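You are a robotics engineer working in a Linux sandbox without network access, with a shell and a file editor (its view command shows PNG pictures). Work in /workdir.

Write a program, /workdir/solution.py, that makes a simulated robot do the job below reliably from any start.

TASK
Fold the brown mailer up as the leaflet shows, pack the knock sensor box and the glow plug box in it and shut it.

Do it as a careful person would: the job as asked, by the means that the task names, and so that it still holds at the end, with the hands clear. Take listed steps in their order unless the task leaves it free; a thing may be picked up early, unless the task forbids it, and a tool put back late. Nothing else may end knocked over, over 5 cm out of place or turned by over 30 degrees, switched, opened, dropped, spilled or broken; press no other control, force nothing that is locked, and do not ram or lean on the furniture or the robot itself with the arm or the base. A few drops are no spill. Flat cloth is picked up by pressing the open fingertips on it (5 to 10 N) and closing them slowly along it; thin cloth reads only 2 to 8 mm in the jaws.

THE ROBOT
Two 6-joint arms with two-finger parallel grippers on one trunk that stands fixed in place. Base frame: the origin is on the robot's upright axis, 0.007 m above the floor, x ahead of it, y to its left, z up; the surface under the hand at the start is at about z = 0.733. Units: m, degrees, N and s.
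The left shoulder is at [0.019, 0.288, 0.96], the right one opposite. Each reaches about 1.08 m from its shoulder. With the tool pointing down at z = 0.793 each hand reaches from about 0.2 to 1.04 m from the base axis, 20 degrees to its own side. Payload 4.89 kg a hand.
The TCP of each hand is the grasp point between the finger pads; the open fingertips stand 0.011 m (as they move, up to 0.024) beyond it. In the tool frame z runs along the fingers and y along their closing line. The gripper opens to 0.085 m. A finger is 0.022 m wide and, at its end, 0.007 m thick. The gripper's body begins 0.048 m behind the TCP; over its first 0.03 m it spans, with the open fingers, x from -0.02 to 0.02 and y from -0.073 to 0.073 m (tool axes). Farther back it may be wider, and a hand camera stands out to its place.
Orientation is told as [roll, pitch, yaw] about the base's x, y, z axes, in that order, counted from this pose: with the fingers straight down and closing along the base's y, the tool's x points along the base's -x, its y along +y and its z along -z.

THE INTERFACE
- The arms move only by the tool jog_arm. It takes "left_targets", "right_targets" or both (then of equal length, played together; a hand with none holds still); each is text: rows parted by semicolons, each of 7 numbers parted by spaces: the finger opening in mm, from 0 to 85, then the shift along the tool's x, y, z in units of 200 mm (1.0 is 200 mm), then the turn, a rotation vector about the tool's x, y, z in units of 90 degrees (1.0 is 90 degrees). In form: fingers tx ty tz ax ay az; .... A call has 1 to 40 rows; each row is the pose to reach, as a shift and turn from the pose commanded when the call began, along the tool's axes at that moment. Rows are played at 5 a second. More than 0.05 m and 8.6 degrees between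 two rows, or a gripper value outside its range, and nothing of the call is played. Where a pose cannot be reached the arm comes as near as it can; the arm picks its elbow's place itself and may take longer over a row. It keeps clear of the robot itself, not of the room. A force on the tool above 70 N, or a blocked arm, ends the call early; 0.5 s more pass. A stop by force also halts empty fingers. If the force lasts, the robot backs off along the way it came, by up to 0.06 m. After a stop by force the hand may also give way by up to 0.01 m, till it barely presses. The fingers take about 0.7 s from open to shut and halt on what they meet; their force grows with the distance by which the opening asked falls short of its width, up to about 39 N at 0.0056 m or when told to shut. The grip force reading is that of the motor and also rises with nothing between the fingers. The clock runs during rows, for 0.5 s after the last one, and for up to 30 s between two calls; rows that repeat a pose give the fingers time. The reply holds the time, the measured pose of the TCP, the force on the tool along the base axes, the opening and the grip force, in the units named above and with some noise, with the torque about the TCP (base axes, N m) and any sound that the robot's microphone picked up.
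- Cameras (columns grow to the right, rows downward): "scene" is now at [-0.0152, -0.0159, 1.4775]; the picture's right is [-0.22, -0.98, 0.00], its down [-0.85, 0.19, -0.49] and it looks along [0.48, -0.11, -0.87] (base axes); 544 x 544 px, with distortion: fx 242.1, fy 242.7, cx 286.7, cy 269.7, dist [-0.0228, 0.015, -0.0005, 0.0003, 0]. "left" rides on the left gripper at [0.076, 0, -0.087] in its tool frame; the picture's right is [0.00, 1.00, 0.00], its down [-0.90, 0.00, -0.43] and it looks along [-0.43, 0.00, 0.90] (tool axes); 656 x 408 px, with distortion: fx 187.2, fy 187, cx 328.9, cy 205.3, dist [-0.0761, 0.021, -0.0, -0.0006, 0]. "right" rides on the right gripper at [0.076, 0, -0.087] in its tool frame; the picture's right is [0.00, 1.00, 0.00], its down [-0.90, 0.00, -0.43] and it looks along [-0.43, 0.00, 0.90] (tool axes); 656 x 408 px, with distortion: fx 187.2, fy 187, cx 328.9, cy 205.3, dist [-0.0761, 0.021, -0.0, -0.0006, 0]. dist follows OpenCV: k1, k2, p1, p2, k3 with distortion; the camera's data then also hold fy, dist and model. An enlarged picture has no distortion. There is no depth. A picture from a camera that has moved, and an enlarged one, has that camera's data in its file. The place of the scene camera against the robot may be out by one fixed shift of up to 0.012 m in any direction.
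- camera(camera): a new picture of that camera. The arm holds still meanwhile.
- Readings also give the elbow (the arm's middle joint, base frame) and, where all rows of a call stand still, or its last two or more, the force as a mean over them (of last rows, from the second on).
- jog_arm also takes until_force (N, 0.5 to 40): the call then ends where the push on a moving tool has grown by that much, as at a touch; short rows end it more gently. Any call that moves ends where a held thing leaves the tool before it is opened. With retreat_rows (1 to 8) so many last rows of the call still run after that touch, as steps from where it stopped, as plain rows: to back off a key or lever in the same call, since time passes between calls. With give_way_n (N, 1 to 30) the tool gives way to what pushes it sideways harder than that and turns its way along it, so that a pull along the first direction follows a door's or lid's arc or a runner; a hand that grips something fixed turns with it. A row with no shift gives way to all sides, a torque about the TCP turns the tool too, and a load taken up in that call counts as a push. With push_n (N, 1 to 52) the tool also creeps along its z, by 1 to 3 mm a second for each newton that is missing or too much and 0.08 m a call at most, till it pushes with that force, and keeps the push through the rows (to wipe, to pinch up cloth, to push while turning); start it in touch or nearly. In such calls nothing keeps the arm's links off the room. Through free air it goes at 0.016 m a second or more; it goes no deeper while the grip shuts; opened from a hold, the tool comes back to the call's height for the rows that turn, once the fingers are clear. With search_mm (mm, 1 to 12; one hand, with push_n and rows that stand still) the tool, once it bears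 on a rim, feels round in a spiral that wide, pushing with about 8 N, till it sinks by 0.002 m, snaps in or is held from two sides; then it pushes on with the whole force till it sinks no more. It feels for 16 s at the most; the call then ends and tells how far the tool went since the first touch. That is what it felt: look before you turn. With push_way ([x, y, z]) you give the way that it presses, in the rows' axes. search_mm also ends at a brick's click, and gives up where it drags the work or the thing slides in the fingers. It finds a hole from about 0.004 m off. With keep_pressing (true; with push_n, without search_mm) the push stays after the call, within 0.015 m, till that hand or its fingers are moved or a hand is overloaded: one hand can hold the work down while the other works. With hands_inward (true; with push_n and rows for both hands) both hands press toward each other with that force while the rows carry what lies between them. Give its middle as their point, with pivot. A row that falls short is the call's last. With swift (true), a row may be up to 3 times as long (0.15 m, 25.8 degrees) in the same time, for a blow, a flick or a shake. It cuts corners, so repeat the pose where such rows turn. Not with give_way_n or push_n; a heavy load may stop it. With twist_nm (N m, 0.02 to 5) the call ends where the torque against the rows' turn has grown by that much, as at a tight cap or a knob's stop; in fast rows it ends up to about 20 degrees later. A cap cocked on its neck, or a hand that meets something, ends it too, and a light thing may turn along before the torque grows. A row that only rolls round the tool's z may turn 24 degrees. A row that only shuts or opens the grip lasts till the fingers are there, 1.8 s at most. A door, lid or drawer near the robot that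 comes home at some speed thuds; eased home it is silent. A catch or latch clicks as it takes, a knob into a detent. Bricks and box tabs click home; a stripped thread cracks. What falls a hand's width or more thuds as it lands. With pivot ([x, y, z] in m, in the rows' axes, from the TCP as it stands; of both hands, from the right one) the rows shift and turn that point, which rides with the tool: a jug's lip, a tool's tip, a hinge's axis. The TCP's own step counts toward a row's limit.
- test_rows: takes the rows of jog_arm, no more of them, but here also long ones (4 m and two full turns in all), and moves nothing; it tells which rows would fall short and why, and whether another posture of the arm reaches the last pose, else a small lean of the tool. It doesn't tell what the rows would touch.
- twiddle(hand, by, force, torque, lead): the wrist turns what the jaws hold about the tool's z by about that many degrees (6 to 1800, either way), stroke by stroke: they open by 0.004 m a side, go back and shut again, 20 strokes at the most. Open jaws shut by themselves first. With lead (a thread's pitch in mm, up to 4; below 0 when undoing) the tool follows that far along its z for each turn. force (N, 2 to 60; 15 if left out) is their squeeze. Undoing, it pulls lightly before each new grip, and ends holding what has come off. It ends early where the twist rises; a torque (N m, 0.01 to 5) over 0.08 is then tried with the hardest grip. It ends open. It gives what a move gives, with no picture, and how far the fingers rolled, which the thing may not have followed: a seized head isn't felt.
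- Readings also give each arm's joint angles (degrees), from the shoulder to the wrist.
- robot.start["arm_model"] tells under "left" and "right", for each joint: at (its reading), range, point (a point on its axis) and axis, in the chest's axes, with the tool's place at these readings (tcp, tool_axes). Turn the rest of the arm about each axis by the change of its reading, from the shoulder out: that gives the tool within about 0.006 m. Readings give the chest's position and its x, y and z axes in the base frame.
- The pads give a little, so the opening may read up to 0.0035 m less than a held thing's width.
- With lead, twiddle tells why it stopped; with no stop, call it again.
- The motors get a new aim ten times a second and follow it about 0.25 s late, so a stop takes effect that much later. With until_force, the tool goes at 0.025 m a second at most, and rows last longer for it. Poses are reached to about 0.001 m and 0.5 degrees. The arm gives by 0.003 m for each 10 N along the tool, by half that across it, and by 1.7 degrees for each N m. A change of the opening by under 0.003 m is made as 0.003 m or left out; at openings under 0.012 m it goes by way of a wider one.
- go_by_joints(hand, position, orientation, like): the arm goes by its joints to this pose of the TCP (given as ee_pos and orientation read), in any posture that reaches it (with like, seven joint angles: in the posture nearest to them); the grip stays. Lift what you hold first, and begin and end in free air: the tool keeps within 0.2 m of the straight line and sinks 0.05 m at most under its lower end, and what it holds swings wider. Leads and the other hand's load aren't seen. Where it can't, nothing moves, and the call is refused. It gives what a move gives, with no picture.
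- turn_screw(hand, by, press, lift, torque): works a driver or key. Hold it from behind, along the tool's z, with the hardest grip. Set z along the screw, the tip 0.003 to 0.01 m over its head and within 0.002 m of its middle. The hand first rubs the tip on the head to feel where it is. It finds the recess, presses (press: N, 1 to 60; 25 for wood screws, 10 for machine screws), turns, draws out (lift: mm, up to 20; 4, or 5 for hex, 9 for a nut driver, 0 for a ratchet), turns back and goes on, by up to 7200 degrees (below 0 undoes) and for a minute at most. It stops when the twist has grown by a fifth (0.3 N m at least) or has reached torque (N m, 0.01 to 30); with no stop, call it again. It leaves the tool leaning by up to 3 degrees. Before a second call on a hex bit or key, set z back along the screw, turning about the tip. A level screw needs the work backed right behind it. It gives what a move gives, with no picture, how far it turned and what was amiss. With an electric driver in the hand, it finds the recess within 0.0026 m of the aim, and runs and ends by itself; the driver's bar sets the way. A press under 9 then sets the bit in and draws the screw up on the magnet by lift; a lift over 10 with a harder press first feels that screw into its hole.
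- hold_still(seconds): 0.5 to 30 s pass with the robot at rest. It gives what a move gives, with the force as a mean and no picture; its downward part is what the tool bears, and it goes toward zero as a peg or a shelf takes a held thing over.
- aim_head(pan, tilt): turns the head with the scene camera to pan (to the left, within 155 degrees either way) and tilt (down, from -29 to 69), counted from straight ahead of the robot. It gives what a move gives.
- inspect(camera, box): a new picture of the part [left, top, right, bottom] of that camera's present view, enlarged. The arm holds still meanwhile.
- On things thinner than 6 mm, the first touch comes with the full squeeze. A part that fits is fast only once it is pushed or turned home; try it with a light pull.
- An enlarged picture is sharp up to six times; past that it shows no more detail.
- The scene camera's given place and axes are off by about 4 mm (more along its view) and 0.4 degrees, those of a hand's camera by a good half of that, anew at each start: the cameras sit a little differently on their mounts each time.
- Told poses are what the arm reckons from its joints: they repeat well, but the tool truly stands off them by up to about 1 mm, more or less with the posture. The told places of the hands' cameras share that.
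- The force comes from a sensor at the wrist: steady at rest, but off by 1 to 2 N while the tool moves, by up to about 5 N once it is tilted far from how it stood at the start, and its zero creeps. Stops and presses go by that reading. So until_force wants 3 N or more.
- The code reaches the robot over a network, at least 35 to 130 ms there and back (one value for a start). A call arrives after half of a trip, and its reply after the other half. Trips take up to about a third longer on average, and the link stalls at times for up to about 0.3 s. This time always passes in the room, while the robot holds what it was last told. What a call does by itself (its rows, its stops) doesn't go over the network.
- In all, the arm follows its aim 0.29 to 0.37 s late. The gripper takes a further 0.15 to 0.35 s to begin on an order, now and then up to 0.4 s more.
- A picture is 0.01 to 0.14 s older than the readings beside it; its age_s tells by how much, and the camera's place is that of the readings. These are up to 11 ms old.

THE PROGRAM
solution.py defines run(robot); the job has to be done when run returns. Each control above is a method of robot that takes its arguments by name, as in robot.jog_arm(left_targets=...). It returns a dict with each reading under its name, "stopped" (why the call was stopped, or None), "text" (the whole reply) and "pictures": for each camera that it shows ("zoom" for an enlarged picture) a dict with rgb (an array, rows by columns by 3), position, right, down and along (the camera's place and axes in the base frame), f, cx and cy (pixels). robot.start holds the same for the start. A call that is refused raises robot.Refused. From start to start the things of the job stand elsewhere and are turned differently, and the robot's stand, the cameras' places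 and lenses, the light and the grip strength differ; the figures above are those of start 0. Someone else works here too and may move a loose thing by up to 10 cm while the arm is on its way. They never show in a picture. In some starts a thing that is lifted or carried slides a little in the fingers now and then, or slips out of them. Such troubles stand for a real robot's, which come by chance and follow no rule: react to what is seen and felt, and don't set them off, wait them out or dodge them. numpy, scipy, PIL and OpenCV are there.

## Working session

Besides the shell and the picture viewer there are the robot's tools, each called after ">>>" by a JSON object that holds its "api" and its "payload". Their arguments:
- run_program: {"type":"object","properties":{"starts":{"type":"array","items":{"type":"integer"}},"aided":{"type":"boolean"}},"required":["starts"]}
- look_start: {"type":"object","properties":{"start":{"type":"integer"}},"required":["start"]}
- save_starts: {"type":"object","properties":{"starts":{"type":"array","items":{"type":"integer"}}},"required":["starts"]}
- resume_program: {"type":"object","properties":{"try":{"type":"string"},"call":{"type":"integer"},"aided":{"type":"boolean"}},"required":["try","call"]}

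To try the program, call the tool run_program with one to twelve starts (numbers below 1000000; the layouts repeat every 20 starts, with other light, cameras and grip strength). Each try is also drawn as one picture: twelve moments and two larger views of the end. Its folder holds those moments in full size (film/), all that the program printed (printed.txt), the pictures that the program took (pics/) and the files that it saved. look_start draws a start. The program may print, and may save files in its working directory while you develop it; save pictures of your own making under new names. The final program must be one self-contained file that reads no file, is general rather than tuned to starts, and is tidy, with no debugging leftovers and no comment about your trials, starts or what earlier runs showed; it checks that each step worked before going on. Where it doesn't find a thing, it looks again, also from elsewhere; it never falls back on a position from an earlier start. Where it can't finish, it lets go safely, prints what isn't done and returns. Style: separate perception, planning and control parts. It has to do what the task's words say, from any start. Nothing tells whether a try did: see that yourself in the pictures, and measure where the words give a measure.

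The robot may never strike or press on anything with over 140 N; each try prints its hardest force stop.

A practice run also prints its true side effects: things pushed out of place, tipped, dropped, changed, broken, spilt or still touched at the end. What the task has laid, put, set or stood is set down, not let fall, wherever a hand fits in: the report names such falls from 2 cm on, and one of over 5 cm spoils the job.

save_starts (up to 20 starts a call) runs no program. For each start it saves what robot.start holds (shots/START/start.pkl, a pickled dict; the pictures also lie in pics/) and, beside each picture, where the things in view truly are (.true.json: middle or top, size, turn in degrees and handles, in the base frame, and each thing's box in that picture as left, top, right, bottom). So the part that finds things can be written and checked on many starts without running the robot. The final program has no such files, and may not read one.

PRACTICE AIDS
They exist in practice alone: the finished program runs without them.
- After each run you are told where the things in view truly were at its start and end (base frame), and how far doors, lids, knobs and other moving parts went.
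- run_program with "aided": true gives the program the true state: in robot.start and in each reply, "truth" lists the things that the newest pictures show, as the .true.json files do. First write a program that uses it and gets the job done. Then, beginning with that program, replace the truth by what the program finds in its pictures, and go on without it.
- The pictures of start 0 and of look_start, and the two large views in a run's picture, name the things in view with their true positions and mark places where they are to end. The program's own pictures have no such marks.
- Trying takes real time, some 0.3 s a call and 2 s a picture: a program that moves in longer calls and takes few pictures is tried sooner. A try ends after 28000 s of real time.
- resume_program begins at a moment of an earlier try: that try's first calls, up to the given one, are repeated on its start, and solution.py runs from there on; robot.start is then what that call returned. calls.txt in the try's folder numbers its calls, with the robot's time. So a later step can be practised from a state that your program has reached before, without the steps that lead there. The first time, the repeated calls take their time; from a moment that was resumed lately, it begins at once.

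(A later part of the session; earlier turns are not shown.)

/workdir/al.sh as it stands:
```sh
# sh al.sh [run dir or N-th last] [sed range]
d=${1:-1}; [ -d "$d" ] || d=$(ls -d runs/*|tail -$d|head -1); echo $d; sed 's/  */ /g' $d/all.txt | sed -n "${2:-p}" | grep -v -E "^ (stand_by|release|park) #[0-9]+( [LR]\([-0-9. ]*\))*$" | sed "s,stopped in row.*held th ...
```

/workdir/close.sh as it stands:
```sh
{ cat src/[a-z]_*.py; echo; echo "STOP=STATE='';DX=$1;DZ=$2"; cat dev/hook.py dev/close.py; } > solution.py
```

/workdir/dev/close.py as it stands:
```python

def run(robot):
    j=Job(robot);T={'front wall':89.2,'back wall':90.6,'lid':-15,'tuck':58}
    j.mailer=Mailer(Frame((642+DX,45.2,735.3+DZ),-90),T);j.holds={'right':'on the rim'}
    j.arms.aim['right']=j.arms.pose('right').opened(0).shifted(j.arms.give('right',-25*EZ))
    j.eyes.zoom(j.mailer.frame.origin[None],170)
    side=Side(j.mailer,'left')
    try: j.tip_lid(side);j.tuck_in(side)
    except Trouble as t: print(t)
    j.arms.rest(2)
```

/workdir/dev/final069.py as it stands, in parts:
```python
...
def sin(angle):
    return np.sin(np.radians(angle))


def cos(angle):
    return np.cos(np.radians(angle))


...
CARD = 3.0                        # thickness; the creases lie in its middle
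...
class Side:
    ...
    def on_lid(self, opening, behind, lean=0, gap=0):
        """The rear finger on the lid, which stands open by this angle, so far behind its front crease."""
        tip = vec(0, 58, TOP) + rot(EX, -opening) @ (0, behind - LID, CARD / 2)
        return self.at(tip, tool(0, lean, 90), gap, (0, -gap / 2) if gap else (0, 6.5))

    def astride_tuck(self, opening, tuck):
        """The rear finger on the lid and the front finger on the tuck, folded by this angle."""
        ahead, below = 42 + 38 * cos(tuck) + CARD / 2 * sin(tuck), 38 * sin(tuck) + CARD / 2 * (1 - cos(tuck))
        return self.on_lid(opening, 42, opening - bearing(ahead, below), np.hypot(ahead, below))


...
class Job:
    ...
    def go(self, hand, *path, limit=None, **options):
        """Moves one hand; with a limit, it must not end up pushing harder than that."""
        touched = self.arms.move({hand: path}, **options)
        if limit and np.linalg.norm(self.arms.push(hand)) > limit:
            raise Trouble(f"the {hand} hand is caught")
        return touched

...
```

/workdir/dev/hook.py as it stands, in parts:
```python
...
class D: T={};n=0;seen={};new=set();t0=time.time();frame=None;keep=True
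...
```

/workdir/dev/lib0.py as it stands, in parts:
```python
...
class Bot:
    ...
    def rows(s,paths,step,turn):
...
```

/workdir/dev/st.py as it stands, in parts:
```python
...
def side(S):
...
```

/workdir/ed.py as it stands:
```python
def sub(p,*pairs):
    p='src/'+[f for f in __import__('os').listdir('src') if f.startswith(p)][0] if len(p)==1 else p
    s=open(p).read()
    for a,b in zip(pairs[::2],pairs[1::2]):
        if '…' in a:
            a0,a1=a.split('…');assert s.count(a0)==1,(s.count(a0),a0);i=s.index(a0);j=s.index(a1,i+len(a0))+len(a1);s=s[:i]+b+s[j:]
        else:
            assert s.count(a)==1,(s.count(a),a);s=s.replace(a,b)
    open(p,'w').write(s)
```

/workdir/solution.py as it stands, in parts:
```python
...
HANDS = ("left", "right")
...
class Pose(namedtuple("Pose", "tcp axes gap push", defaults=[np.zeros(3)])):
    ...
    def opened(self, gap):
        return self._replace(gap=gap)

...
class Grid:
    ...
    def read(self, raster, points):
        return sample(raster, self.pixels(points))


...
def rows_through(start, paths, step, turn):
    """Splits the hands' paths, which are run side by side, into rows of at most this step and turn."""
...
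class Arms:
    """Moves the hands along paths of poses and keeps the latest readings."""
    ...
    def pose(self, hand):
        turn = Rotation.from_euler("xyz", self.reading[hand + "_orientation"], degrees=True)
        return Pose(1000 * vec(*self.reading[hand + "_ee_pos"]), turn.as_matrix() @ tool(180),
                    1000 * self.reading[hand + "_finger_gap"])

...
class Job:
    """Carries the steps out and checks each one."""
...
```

```bash
cd /workdir && grep -h "tuck_in" runs/056_start8[037]/all.txt | sed 's/  */ /g' | cut -c1-70 | head -24; python3 - <<'E'
from ed import sub
sub('c','''    def astride_tuck(self, opening, tuck):…        return self.on_lid(opening, 42,''','''    def astride_tuck(self, opening, tuck, down=38):
        """The rear finger on the lid and the front finger so far down the tuck, which is folded by this angle."""
        ahead, below = 42 + down * cos(tuck) + CARD / 2 * sin(tuck), down * sin(tuck) + CARD / 2 * (1 - cos(tuck))
        return self.on_lid(opening, 42,''')
sub('e','''        self.go(hand, *[side.astride_tuck(opening, 108) for opening in (36, 30, 25)], step=4, wait=2, limit=25)
        self.go(hand, side.on_lid(25, 42, -15, 70), side.on_lid(22, 35, 0, 70), step=4, wait=1)
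        self.go(hand, *[side.on_lid(opening, 30, 0, 70) for opening in (15, 8, 3)], step=4, wait=1, limit=25)
''','''        self.go(hand, *[side.astride_tuck(opening, 108) for opening in (36, 30, 25)],
                side.astride_tuck(21, 103, 33), side.astride_tuck(17, 96, 27), step=4, turn=3, wait=2, limit=25)
        self.go(hand, side.on_lid(17, 42, -12, 70), side.on_lid(15, 35, 0, 70), step=4, wait=1)
        self.go(hand, *[side.on_lid(opening, 30, 0, 70) for opening in (8, 3)], step=4, wait=1, limit=25)
''')
E
sh close.sh 8 1.5
```

```text
(no output)
```

>>> {"api": "resume_program", "payload": {"try": "069_start127", "call": 359, "aided": true}}

```text
start 127: the program ran to its end; ended at 793 s after 16 calls; force stops 0; side effects: return box right side is still touched; return box right roll is still touched; picture: runs/071_start127/film.png
truly, at the start (base frame, m): brown mailer middle [0.728, 0.071, 0.737], turned -37.0 degrees; knock sensor box middle [0.793, -0.299, 0.744], turned -10.0 degrees; brown mailer inside top [0.731, 0.074, 0.738], turned -37.0 degrees; glow plug box middle [0.61, 0.31, 0.746], turned -40.0 degrees; brown mailer left lid wing middle [0.753, 0.271, 0.737], turned to 0.0 degrees (shut 90.0, open 0.0); brown mailer left back ear middle [0.692, 0.207, 0.737], turned to 0.0 degrees (shut 90.0, open 0.0); brown mailer left inner wall middle [0.577, 0.185, 0.737], turned to 0.0 degrees (shut 90.0, open 0.0); brown mailer left wall top middle [0.604, 0.164, 0.737], turned to 0.0 degrees (shut 90.0, open 0.0); brown mailer left outer wall middle [0.632, 0.143, 0.737], turned to -0.0 degrees (shut 90.0, open 0.0); brown mailer lid middle [0.833, 0.211, 0.737], turned to -0.0 degrees (shut 90.0, open 0.0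); brown mailer back wall middle [0.781, 0.142, 0.737], turned to -0.0 degrees (shut 90.0, open 0.0); brown mailer tuck flap middle [0.883, 0.277, 0.737], turned to -0.0 degrees (shut 90.0, open 0.0); brown mailer left front ear middle [0.588, 0.068, 0.737], turned to -0.0 degrees (shut 90.0, open 0.0); brown mailer front wall middle [0.676, 0.001, 0.737], turned to 0.0 degrees (shut 90.0, open 0.0); brown mailer right front ear middle [0.764, -0.064, 0.737], turned to -0.0 degrees (shut 90.0, open 0.0); brown mailer right lid wing middle [0.913, 0.151, 0.737], turned to 0.0 degrees (shut 90.0, open 0.0)
truly, at the end (base frame, m): brown mailer middle [0.642, 0.045, 0.737], turned -90.0 degrees; knock sensor box middle [0.659, 0.033, 0.747], turned 92.0 degrees; brown mailer inside top [0.646, 0.045, 0.738], turned -90.0 degrees; glow plug box middle [0.62, 0.041, 0.749], turned -89.0 degrees; brown mailer right wall top middle [0.642, -0.04, 0.8], turned to 91.4 degrees (shut 90.0, open 0.0); brown mailer right lid wing middle [0.643, -0.03, 0.775], turned to 93.1 degrees (shut 90.0, open 0.0); brown mailer right outer wall middle [0.642, -0.043, 0.769], turned to 89.6 degrees (shut 90.0, open 0.0); brown mailer right inner wall middle [0.642, -0.036, 0.769], turned to 87.9 degrees (shut 90.0, open 0.0); brown mailer lid middle [0.642, 0.045, 0.798], turned to 90.4 degrees (shut 90.0, open 0.0); brown mailer tuck flap middle [0.588, 0.045, 0.769], turned to 89.2 degrees (shut 90.0, open 0.0); brown mailer front wall middle [0.585, 0.045, 0.768], turned to 89.2 degrees (shut 90.0, open 0.0); brown mailer back wall middle [0.698, 0.046, 0.769], turned to 91.2 degrees (shut 90.0, open 0.0); brown mailer left wall top middle [0.642, 0.131, 0.8], turned to 89.9 degrees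 (shut 90.0, open 0.0); brown mailer left lid wing middle [0.642, 0.121, 0.775], turned to 94.7 degrees (shut 90.0, open 0.0); brown mailer left inner wall middle [0.642, 0.127, 0.769], turned to 89.4 degrees (shut 90.0, open 0.0); brown mailer left outer wall middle [0.642, 0.134, 0.769], turned to 89.6 degrees (shut 90.0, open 0.0)
truly, parts that move: brown mailer left lid wing turns from 90 (shut) to 0 (open) degrees: 0 at the start, 0 to 94.8 on the way, 94.7 at the end; brown mailer left back ear turns from 90 (shut) to 0 (open) degrees: 0 at the start, 0 to 0 on the way, 0 at the end; brown mailer left inner wall turns from 90 (shut) to 0 (open) degrees: 0 at the start, 0 to 89.4 on the way, 89.4 at the end; brown mailer left wall top turns from 90 (shut) to 0 (open) degrees: 0 at the start, 0 to 90 on the way, 89.9 at the end; brown mailer left outer wall turns from 90 (shut) to 0 (open) degrees: -0 at the start, -0 to 89.6 on the way, 89.6 at the end; brown mailer lid turns from 90 (shut) to 0 (open) degrees: -0 at the start, -17.6 to 90.4 on the way, 90.4 at the end; brown mailer back wall turns from 90 (shut) to 0 (open) degrees: -0 at the start, -0 to 91.2 on the way, 91.2 at the end; brown mailer tuck flap turns from 90 (shut) to 0 (open) degrees: -0 at the start, -0 to 117.8 on the way, 89.2 at the end
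```

```bash
cd /workdir && sh al.sh 1; sh close.sh -5 -1.5
```

```text
runs/071_start127
 tip_lid #3 L(1 148 147.2) R(96 -30 65.2)F(2 -3 28) bw=90 fw=90 liw=89 low=90 lr=90 lw=95 l=-18 rfe=90 riw=88 row=90 rr=91 rw=93 t=60 x=642 y=45 yaw=-90
 tip_lid #4 L(1 -4 97.1)F(-1 0 3) l=63
 rest #5
 tip_lid #6 L(0 33 183.7) l=31
 tuck_in #7 L(1 -9 152.4)
 tuck_in #8 L(0 -15 124.1) l=39 t=74
 tuck_in #9 L(-0 -7 109.8)F(0 -3 2) l=46 t=118
 tuck_in #10 L(-1 -22 80.2)F(-0 -2 3) l=66 t=114
 tuck_in #11 L(-0 -39 87.2)F(-2 1 2) l=68 t=104
 tuck_in #12 L(0 -48 72.0)F(-0 1 3) l=84 t=96
 tuck_in #13 L(0 -49 64.4)F(-1 0 3) l=90 t=89
 rest #14
 tuck_in #15 L(0 -49 167.6)
 rest #16
```

>>> {"api": "resume_program", "payload": {"try": "069_start127", "call": 359, "aided": true}}

```text
start 127: the program ran to its end; ended at 792 s after 16 calls; force stops 0; side effects: return box right side is still touched; return box right roll is still touched; picture: runs/072_start127/film.png
truly, at the start (base frame, m): brown mailer middle [0.728, 0.071, 0.737], turned -37.0 degrees; knock sensor box middle [0.793, -0.299, 0.744], turned -10.0 degrees; brown mailer inside top [0.731, 0.074, 0.738], turned -37.0 degrees; glow plug box middle [0.61, 0.31, 0.746], turned -40.0 degrees; brown mailer left lid wing middle [0.753, 0.271, 0.737], turned to 0.0 degrees (shut 90.0, open 0.0); brown mailer left back ear middle [0.692, 0.207, 0.737], turned to 0.0 degrees (shut 90.0, open 0.0); brown mailer left inner wall middle [0.577, 0.185, 0.737], turned to 0.0 degrees (shut 90.0, open 0.0); brown mailer left wall top middle [0.604, 0.164, 0.737], turned to 0.0 degrees (shut 90.0, open 0.0); brown mailer left outer wall middle [0.632, 0.143, 0.737], turned to -0.0 degrees (shut 90.0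, open 0.0); brown mailer lid middle [0.833, 0.211, 0.737], turned to -0.0 degrees (shut 90.0, open 0.0); brown mailer back wall middle [0.781, 0.142, 0.737], turned to -0.0 degrees (shut 90.0, open 0.0); brown mailer tuck flap middle [0.883, 0.277, 0.737], turned to -0.0 degrees (shut 90.0, open 0.0); brown mailer left front ear middle [0.588, 0.068, 0.737], turned to -0.0 degrees (shut 90.0, open 0.0); brown mailer front wall middle [0.676, 0.001, 0.737], turned to 0.0 degrees (shut 90.0, open 0.0); brown mailer right front ear middle [0.764, -0.064, 0.737], turned to -0.0 degrees (shut 90.0, open 0.0); brown mailer right lid wing middle [0.913, 0.151, 0.737], turned to 0.0 degrees (shut 90.0, open 0.0)
truly, at the end (base frame, m): brown mailer middle [0.642, 0.045, 0.737], turned -90.0 degrees; knock sensor box middle [0.659, 0.033, 0.747], turned 92.0 degrees; brown mailer inside top [0.646, 0.045, 0.738], turned -90.0 degrees; glow plug box middle [0.62, 0.041, 0.749], turned -89.0 degrees; brown mailer right lid wing middle [0.639, -0.03, 0.813], turned to 93.1 degrees (shut 90.0, open 0.0); brown mailer right wall top middle [0.642, -0.04, 0.8], turned to 91.4 degrees (shut 90.0, open 0.0); brown mailer tuck flap middle [0.58, 0.045, 0.858], turned to 47.4 degrees (shut 90.0, open 0.0); brown mailer right outer wall middle [0.642, -0.043, 0.769], turned to 89.6 degrees (shut 90.0, open 0.0); brown mailer right inner wall middle [0.642, -0.036, 0.769], turned to 87.9 degrees (shut 90.0, open 0.0); brown mailer lid middle [0.652, 0.045, 0.832], turned to 53.8 degrees (shut 90.0, open 0.0); brown mailer front wall middle [0.586, 0.045, 0.768], turned to 90.7 degrees (shut 90.0, open 0.0); brown mailer left lid wing middle [0.639, 0.121, 0.813], turned to 94.7 degrees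 (shut 90.0, open 0.0); brown mailer back wall middle [0.698, 0.046, 0.769], turned to 90.9 degrees (shut 90.0, open 0.0); brown mailer left wall top middle [0.642, 0.131, 0.8], turned to 89.8 degrees (shut 90.0, open 0.0); brown mailer left inner wall middle [0.642, 0.127, 0.769], turned to 89.6 degrees (shut 90.0, open 0.0); brown mailer left outer wall middle [0.642, 0.134, 0.769], turned to 89.6 degrees (shut 90.0, open 0.0)
truly, parts that move: brown mailer left lid wing turns from 90 (shut) to 0 (open) degrees: 0 at the start, 0 to 94.8 on the way, 94.7 at the end; brown mailer left back ear turns from 90 (shut) to 0 (open) degrees: 0 at the start, 0 to 0 on the way, 0 at the end; brown mailer left inner wall turns from 90 (shut) to 0 (open) degrees: 0 at the start, 0 to 89.6 on the way, 89.6 at the end; brown mailer left wall top turns from 90 (shut) to 0 (open) degrees: 0 at the start, 0 to 90 on the way, 89.8 at the end; brown mailer left outer wall turns from 90 (shut) to 0 (open) degrees: -0 at the start, -0 to 89.6 on the way, 89.6 at the end; brown mailer lid turns from 90 (shut) to 0 (open) degrees: -0 at the start, -17.6 to 86.9 on the way, 53.8 at the end; brown mailer back wall turns from 90 (shut) to 0 (open) degrees: -0 at the start, -0 to 91.2 on the way, 90.9 at the end; brown mailer tuck flap turns from 90 (shut) to 0 (open) degrees: -0 at the start, -0 to 97.6 on the way, 47.4 at the end
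```

```bash
cd /workdir && sh al.sh 1
```

```text
runs/072_start127
 tip_lid #3 L(0 135 144.2) R(96 -30 65.2)F(2 -2 28) bw=90 fw=90 liw=89 low=90 lr=90 lw=95 l=-18 rfe=90 riw=88 row=90 rr=91 rw=93 t=60 x=642 y=45 yaw=-90
 tip_lid #4 L(0 -17 93.6)F(-1 1 2) l=69
 rest #5
 tip_lid #6 L(0 20 179.9) l=37
 tuck_in #7 L(1 -21 148.9)
 tuck_in #8 L(1 -28 122.4) l=46
 tuck_in #9 L(-0 -22 106.0)F(-0 -3 2) l=55 t=98
 tuck_in #10 L(0 -31 90.1)F(-1 2 25) fw=86 l=62 t=94
 tuck_in #11 L(0 -52 83.7) fw=89 l=75 t=60
 tuck_in #12 L(-0 -61 70.6)F(-2 0 5) l=85 t=53
 tuck_in #13 L(0 -60 67.8)F(1 3 12) fw=91 t=45
 rest #14 l=87 t=42
 tuck_in #15 L(-0 -61 165.0) l=54 t=47
 rest #16
```

```bash
cd /workdir && python3 - <<'E'
from ed import sub
sub('e','''for tuck in (60, 70, 80, 90, 100, 108)], step=4, wait=3)…        self.go(hand, side.on_lid(17, 42, -12, 70), side.on_lid(15, 35, 0, 70), step=4, wait=1)
''','''for tuck in range(64, 115, 10)], step=4, wait=3)
        self.go(hand, *[side.astride_tuck(*shape) for shape in ((36, 114), (30, 114), (24, 108, 36), (16, 96, 27))],
                step=4, turn=3, wait=2, limit=20)
        self.go(hand, side.on_lid(16, 42, -12, 70), side.on_lid(14, 35, 0, 70), step=4, wait=1)
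''')
E
sh close.sh -5 -1.5
```

```text
(no output)
```

>>> {"api": "resume_program", "payload": {"try": "069_start127", "call": 359, "aided": true}}

```text
start 127: the program ran to its end; ended at 792 s after 16 calls; force stops 0; side effects: return box right side is still touched; return box right roll is still touched; picture: runs/073_start127/film.png
truly, at the start (base frame, m): brown mailer middle [0.728, 0.071, 0.737], turned -37.0 degrees; knock sensor box middle [0.793, -0.299, 0.744], turned -10.0 degrees; brown mailer inside top [0.731, 0.074, 0.738], turned -37.0 degrees; glow plug box middle [0.61, 0.31, 0.746], turned -40.0 degrees; brown mailer left lid wing middle [0.753, 0.271, 0.737], turned to 0.0 degrees (shut 90.0, open 0.0); brown mailer left back ear middle [0.692, 0.207, 0.737], turned to 0.0 degrees (shut 90.0, open 0.0); brown mailer left inner wall middle [0.577, 0.185, 0.737], turned to 0.0 degrees (shut 90.0, open 0.0); brown mailer left wall top middle [0.604, 0.164, 0.737], turned to 0.0 degrees (shut 90.0, open 0.0); brown mailer left outer wall middle [0.632, 0.143, 0.737], turned to -0.0 degrees (shut 90.0, open 0.0); brown mailer lid middle [0.833, 0.211, 0.737], turned to -0.0 degrees (shut 90.0, open 0.0); brown mailer back wall middle [0.781, 0.142, 0.737], turned to -0.0 degrees (shut 90.0, open 0.0); brown mailer tuck flap middle [0.883, 0.277, 0.737], turned to -0.0 degrees (shut 90.0, open 0.0); brown mailer left front ear middle [0.588, 0.068, 0.737], turned to -0.0 degrees (shut 90.0, open 0.0); brown mailer front wall middle [0.676, 0.001, 0.737], turned to 0.0 degrees (shut 90.0, open 0.0); brown mailer right front ear middle [0.764, -0.064, 0.737], turned to -0.0 degrees (shut 90.0, open 0.0); brown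 mailer right lid wing middle [0.913, 0.151, 0.737], turned to 0.0 degrees (shut 90.0, open 0.0)
truly, at the end (base frame, m): brown mailer middle [0.642, 0.045, 0.737], turned -90.0 degrees; knock sensor box middle [0.659, 0.033, 0.747], turned 92.0 degrees; brown mailer inside top [0.646, 0.045, 0.738], turned -90.0 degrees; glow plug box middle [0.62, 0.041, 0.749], turned -89.0 degrees; brown mailer right wall top middle [0.642, -0.04, 0.8], turned to 91.4 degrees (shut 90.0, open 0.0); brown mailer right lid wing middle [0.643, -0.03, 0.774], turned to 93.1 degrees (shut 90.0, open 0.0); brown mailer right outer wall middle [0.642, -0.043, 0.769], turned to 89.6 degrees (shut 90.0, open 0.0); brown mailer right inner wall middle [0.642, -0.036, 0.769], turned to 87.9 degrees (shut 90.0, open 0.0); brown mailer lid middle [0.642, 0.045, 0.798], turned to 91.2 degrees (shut 90.0, open 0.0); brown mailer tuck flap middle [0.588, 0.045, 0.767], turned to 88.4 degrees (shut 90.0, open 0.0); brown mailer front wall middle [0.585, 0.045, 0.768], turned to 89.2 degrees (shut 90.0, open 0.0); brown mailer back wall middle [0.698, 0.046, 0.769], turned to 91.1 degrees (shut 90.0, open 0.0); brown mailer left wall top middle [0.642, 0.131, 0.8], turned to 89.9 degrees (shut 90.0, open 0.0); brown mailer left lid wing middle [0.643, 0.12, 0.775], turned to 94.7 degrees (shut 90.0, open 0.0); brown mailer left inner wall middle [0.642, 0.127, 0.769], turned to 89.4 degrees (shut 90.0, open 0.0); brown mailer left outer wall middle [0.642, 0.134, 0.769], turned to 89.6 degrees (shut 90.0, open 0.0)
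truly, parts that move: brown mailer left lid wing turns from 90 (shut) to 0 (open) degrees: 0 at the start, 0 to 94.8 on the way, 94.7 at the end; brown mailer left back ear turns from 90 (shut) to 0 (open) degrees: 0 at the start, 0 to 0 on the way, 0 at the end; brown mailer left inner wall turns from 90 (shut) to 0 (open) degrees: 0 at the start, 0 to 89.4 on the way, 89.4 at the end; brown mailer left wall top turns from 90 (shut) to 0 (open) degrees: 0 at the start, 0 to 90 on the way, 89.9 at the end; brown mailer left outer wall turns from 90 (shut) to 0 (open) degrees: -0 at the start, -0 to 89.6 on the way, 89.6 at the end; brown mailer lid turns from 90 (shut) to 0 (open) degrees: -0 at the start, -17.6 to 91.2 on the way, 91.2 at the end; brown mailer back wall turns from 90 (shut) to 0 (open) degrees: -0 at the start, -0 to 91.2 on the way, 91.1 at the end; brown mailer tuck flap turns from 90 (shut) to 0 (open) degrees: -0 at the start, -0 to 103.5 on the way, 88.4 at the end
```

```bash
cd /workdir && sh al.sh 1 | tail -10; sh close.sh 8 1.5
```

```text
 tuck_in #7 L(1 -22 149.1)
 tuck_in #8 L(1 -28 122.4) l=46
 tuck_in #9 L(-1 -20 105.7)g47.3F(-1 -3 2) bw=89 l=56 t=104
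 tuck_in #10 L(-0 -35 75.9)F(-1 0 3) l=75 t=101
 tuck_in #11 L(1 -53 82.0) bw=91 l=76
 tuck_in #12 L(-0 -61 69.4)F(-1 1 2) l=86 t=93
 tuck_in #13 L(-0 -62 62.5)F(-0 2 4) l=91 t=88
 rest #14
 tuck_in #15 L(-1 -62 164.1)
 rest #16
```

>>> {"api": "resume_program", "payload": {"try": "069_start127", "call": 359, "aided": true}}

```text
start 127: the program ran to its end; ended at 792 s after 16 calls; force stops 0; side effects: return box right side is still touched; return box right roll is still touched; picture: runs/074_start127/film.png
truly, at the start (base frame, m): brown mailer middle [0.728, 0.071, 0.737], turned -37.0 degrees; knock sensor box middle [0.793, -0.299, 0.744], turned -10.0 degrees; brown mailer inside top [0.731, 0.074, 0.738], turned -37.0 degrees; glow plug box middle [0.61, 0.31, 0.746], turned -40.0 degrees; brown mailer left lid wing middle [0.753, 0.271, 0.737], turned to 0.0 degrees (shut 90.0, open 0.0); brown mailer left back ear middle [0.692, 0.207, 0.737], turned to 0.0 degrees (shut 90.0, open 0.0); brown mailer left inner wall middle [0.577, 0.185, 0.737], turned to 0.0 degrees (shut 90.0, open 0.0); brown mailer left wall top middle [0.604, 0.164, 0.737], turned to 0.0 degrees (shut 90.0, open 0.0); brown mailer left outer wall middle [0.632, 0.143, 0.737], turned to -0.0 degrees (shut 90.0, open 0.0); brown mailer lid middle [0.833, 0.211, 0.737], turned to -0.0 degrees (shut 90.0, open 0.0); brown mailer back wall middle [0.781, 0.142, 0.737], turned to -0.0 degrees (shut 90.0, open 0.0); brown mailer tuck flap middle [0.883, 0.277, 0.737], turned to -0.0 degrees (shut 90.0, open 0.0); brown mailer left front ear middle [0.588, 0.068, 0.737], turned to -0.0 degrees (shut 90.0, open 0.0); brown mailer front wall middle [0.676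, 0.001, 0.737], turned to 0.0 degrees (shut 90.0, open 0.0); brown mailer right front ear middle [0.764, -0.064, 0.737], turned to -0.0 degrees (shut 90.0, open 0.0); brown mailer right lid wing middle [0.913, 0.151, 0.737], turned to 0.0 degrees (shut 90.0, open 0.0)
truly, at the end (base frame, m): brown mailer middle [0.642, 0.045, 0.737], turned -90.0 degrees; knock sensor box middle [0.659, 0.033, 0.747], turned 92.0 degrees; brown mailer inside top [0.646, 0.046, 0.738], turned -90.0 degrees; glow plug box middle [0.62, 0.041, 0.749], turned -89.0 degrees; brown mailer right wall top middle [0.642, -0.04, 0.8], turned to 91.4 degrees (shut 90.0, open 0.0); brown mailer right lid wing middle [0.643, -0.03, 0.775], turned to 93.1 degrees (shut 90.0, open 0.0); brown mailer right outer wall middle [0.642, -0.043, 0.769], turned to 89.6 degrees (shut 90.0, open 0.0); brown mailer right inner wall middle [0.642, -0.036, 0.769], turned to 87.9 degrees (shut 90.0, open 0.0); brown mailer lid middle [0.642, 0.045, 0.798], turned to 90.8 degrees (shut 90.0, open 0.0); brown mailer tuck flap middle [0.588, 0.045, 0.768], turned to 88.8 degrees (shut 90.0, open 0.0); brown mailer front wall middle [0.585, 0.045, 0.768], turned to 89.2 degrees (shut 90.0, open 0.0); brown mailer back wall middle [0.697, 0.046, 0.769], turned to 91.2 degrees (shut 90.0, open 0.0); brown mailer left wall top middle [0.641, 0.131, 0.8], turned to 89.9 degrees (shut 90.0, open 0.0); brown mailer left lid wing middle [0.642, 0.121, 0.775], turned to 94.7 degrees (shut 90.0, open 0.0); brown mailer left inner wall middle [0.641, 0.127, 0.769], turned to 89.4 degrees (shut 90.0, open 0.0); brown mailer left outer wall middle [0.641, 0.134, 0.769], turned to 89.6 degrees (shut 90.0, open 0.0)
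truly, parts that move: brown mailer left lid wing turns from 90 (shut) to 0 (open) degrees: 0 at the start, 0 to 94.8 on the way, 94.7 at the end; brown mailer left back ear turns from 90 (shut) to 0 (open) degrees: 0 at the start, 0 to 0 on the way, 0 at the end; brown mailer left inner wall turns from 90 (shut) to 0 (open) degrees: 0 at the start, 0 to 89.4 on the way, 89.4 at the end; brown mailer left wall top turns from 90 (shut) to 0 (open) degrees: 0 at the start, 0 to 90 on the way, 89.9 at the end; brown mailer left outer wall turns from 90 (shut) to 0 (open) degrees: -0 at the start, -0 to 89.6 on the way, 89.6 at the end; brown mailer lid turns from 90 (shut) to 0 (open) degrees: -0 at the start, -17.6 to 90.8 on the way, 90.8 at the end; brown mailer back wall turns from 90 (shut) to 0 (open) degrees: -0 at the start, -0 to 91.2 on the way, 91.2 at the end; brown mailer tuck flap turns from 90 (shut) to 0 (open) degrees: -0 at the start, -0 to 122.6 on the way, 88.8 at the end
```

```bash
cd /workdir && sh al.sh 1 | tail -10
```

```text
 tuck_in #7 L(1 -9 151.9)
 tuck_in #8 L(-0 -15 124.9) l=39 t=72
 tuck_in #9 L(-0 -6 109.9)g46.9F(-0 -3 2) l=46 t=123
 tuck_in #10 L(-0 -21 78.9)F(-1 -1 4) l=67 t=115
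 tuck_in #11 L(-0 -39 85.0)F(-1 1 2) l=70 t=103
 tuck_in #12 L(0 -48 72.1)F(-1 -1 2) l=84 t=96
 tuck_in #13 L(-0 -49 63.8)F(-1 0 3) l=91 t=89
 rest #14
 tuck_in #15 L(0 -48 167.2)
 rest #16
```

```bash
cd /workdir; cat src/[a-z]_*.py > solution.py; sed -n 60,125p runs/069_start122/calls.txt | sed 's/ s / /;s/jog_arm/j/' | tr '\n' ';'; cat runs/060_start111/printed.txt; sh al.sh runs/061_start111 | head -40
```

```text
60 75.1 inspect;61 77.0 j;62 78.9 j;63 78.9 inspect;64 82.0 j;65 83.7 j;66 85.0 j;67 87.4 j;68 88.9 j;69 95.0 j;70 98.5 j;71 98.6 inspect;72 101.3 j;73 105.4 j;74 111.9 hold_still;75 114.3 j;76 116.8 j;77 116.9 inspect;78 119.2 j;79 123.1 j;80 125.0 j;81 125.0 inspect;82 127.1 j;83 128.7 j;84 130.0 j;85 130.1 inspect;86 133.8 j;87 135.5 j;88 137.0 j;89 139.4 j;90 141.1 j;91 144.3 j;92 147.6 j;93 150.1 j;94 154.2 j;95 154.3 inspect;96 154.6 inspect;97 154.7 inspect;98 157.4 j;99 157.5 inspect;100 157.6 inspect;101 157.8 inspect;102 157.9 inspect;103 161.2 j;104 161.3 inspect;105 163.2 j;106 165.0 j;107 166.2 j;108 166.3 inspect;109 171.5 j;110 173.2 j;111 174.6 j;112 177.1 j;113 178.8 j;114 185.0 j;115 189.2 j;116 189.2 inspect;117 193.2 j;118 197.3 j;119 202.1 j;120 205.7 hold_still;121 208.7 j;122 212.0 j;123 212.1 inspect;124 216.5 j;125 219.6 j;Trying to roll the right inner wall over: stopped in row 3 (left hand): the force on the tool passed its limit at 70 N (the readings are from after the stop); the commanded pose is now the measured one.
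The mailer is folded, packed and shut.
runs/061_start111
start #1 L(-35 -3 4.8)F(-2 -2 48) R(83 12 12.0)g14.3F(-1 3 34) bw=89 fw=89 lbe=90 lfe=90 liw=90 low=90 lr=90 rbe=90 rfe=90 riw=89 row=90 rr=92 x=472 y=-43 yaw=-91
[27.0, 31.6, 0.0, 117.2, 156.4, 76.9, -62.5] [27.9, 35.3, 0.0, 137.7, 204.2, 105.7, 24.1]
 run #2 R(84 13 22.0)F(-2 -3 -1)
open #2 L(-35 -3 4.8)F(-2 -3 49) R(84 13 22.0)F(-2 -3 -1)
```

```bash
cd /workdir && cat > dev/inject.py <<'E'

import random
_play=Arms.play;_co=Job.carry_out
ROWS={'lift the front':62,'fold the front':42,'lift the tuck':62,'lift the back':90,'fold the back':45,'ear':70,'lift the left inner':62,'lift the right inner':62,'outer':70,'roll':150}
def co(j,step):
    if not hasattr(D,'rng'): D.rng=random.Random(SEED+int(1e4*j.arms.robot.start['left_ee_pos'][2]))
    n=[v for k,v in ROWS.items() if k in step.what];D.left=int(D.rng.uniform(.25,1)*n[0]) if n and D.rng.random()<SHARE else None
    _co(j,step)
def play(s,rows,options):
    if getattr(D,'left',None) is not None and D.job.holds:
        if len(rows)>D.left:
            k,D.left=D.left,None
            if k: _play(s,rows[:k],options)
            _play(s,rows_through(s.aim,{h:[s.pose(h).opened(s.aim[h].gap)] for h in HANDS},40,8),{})
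            return 'INJECTED at row %d/%d'%(k,len(rows)),[]
        D.left-=len(rows)
    return _play(s,rows,options)
Arms.play=play;Job.carry_out=co;D.keep=False
E
cat > inj.sh <<'E'
{ cat src/[a-z]_*.py; echo; echo "STOP='$3';STATE='';SEED=$1;SHARE=$2"; cat dev/hook.py dev/inject.py; } > solution.py
E
sh inj.sh 1 1 "pack the knock"; python3 -c "import ast;ast.parse(open('solution.py').read())"
```

```text
(no output)
```

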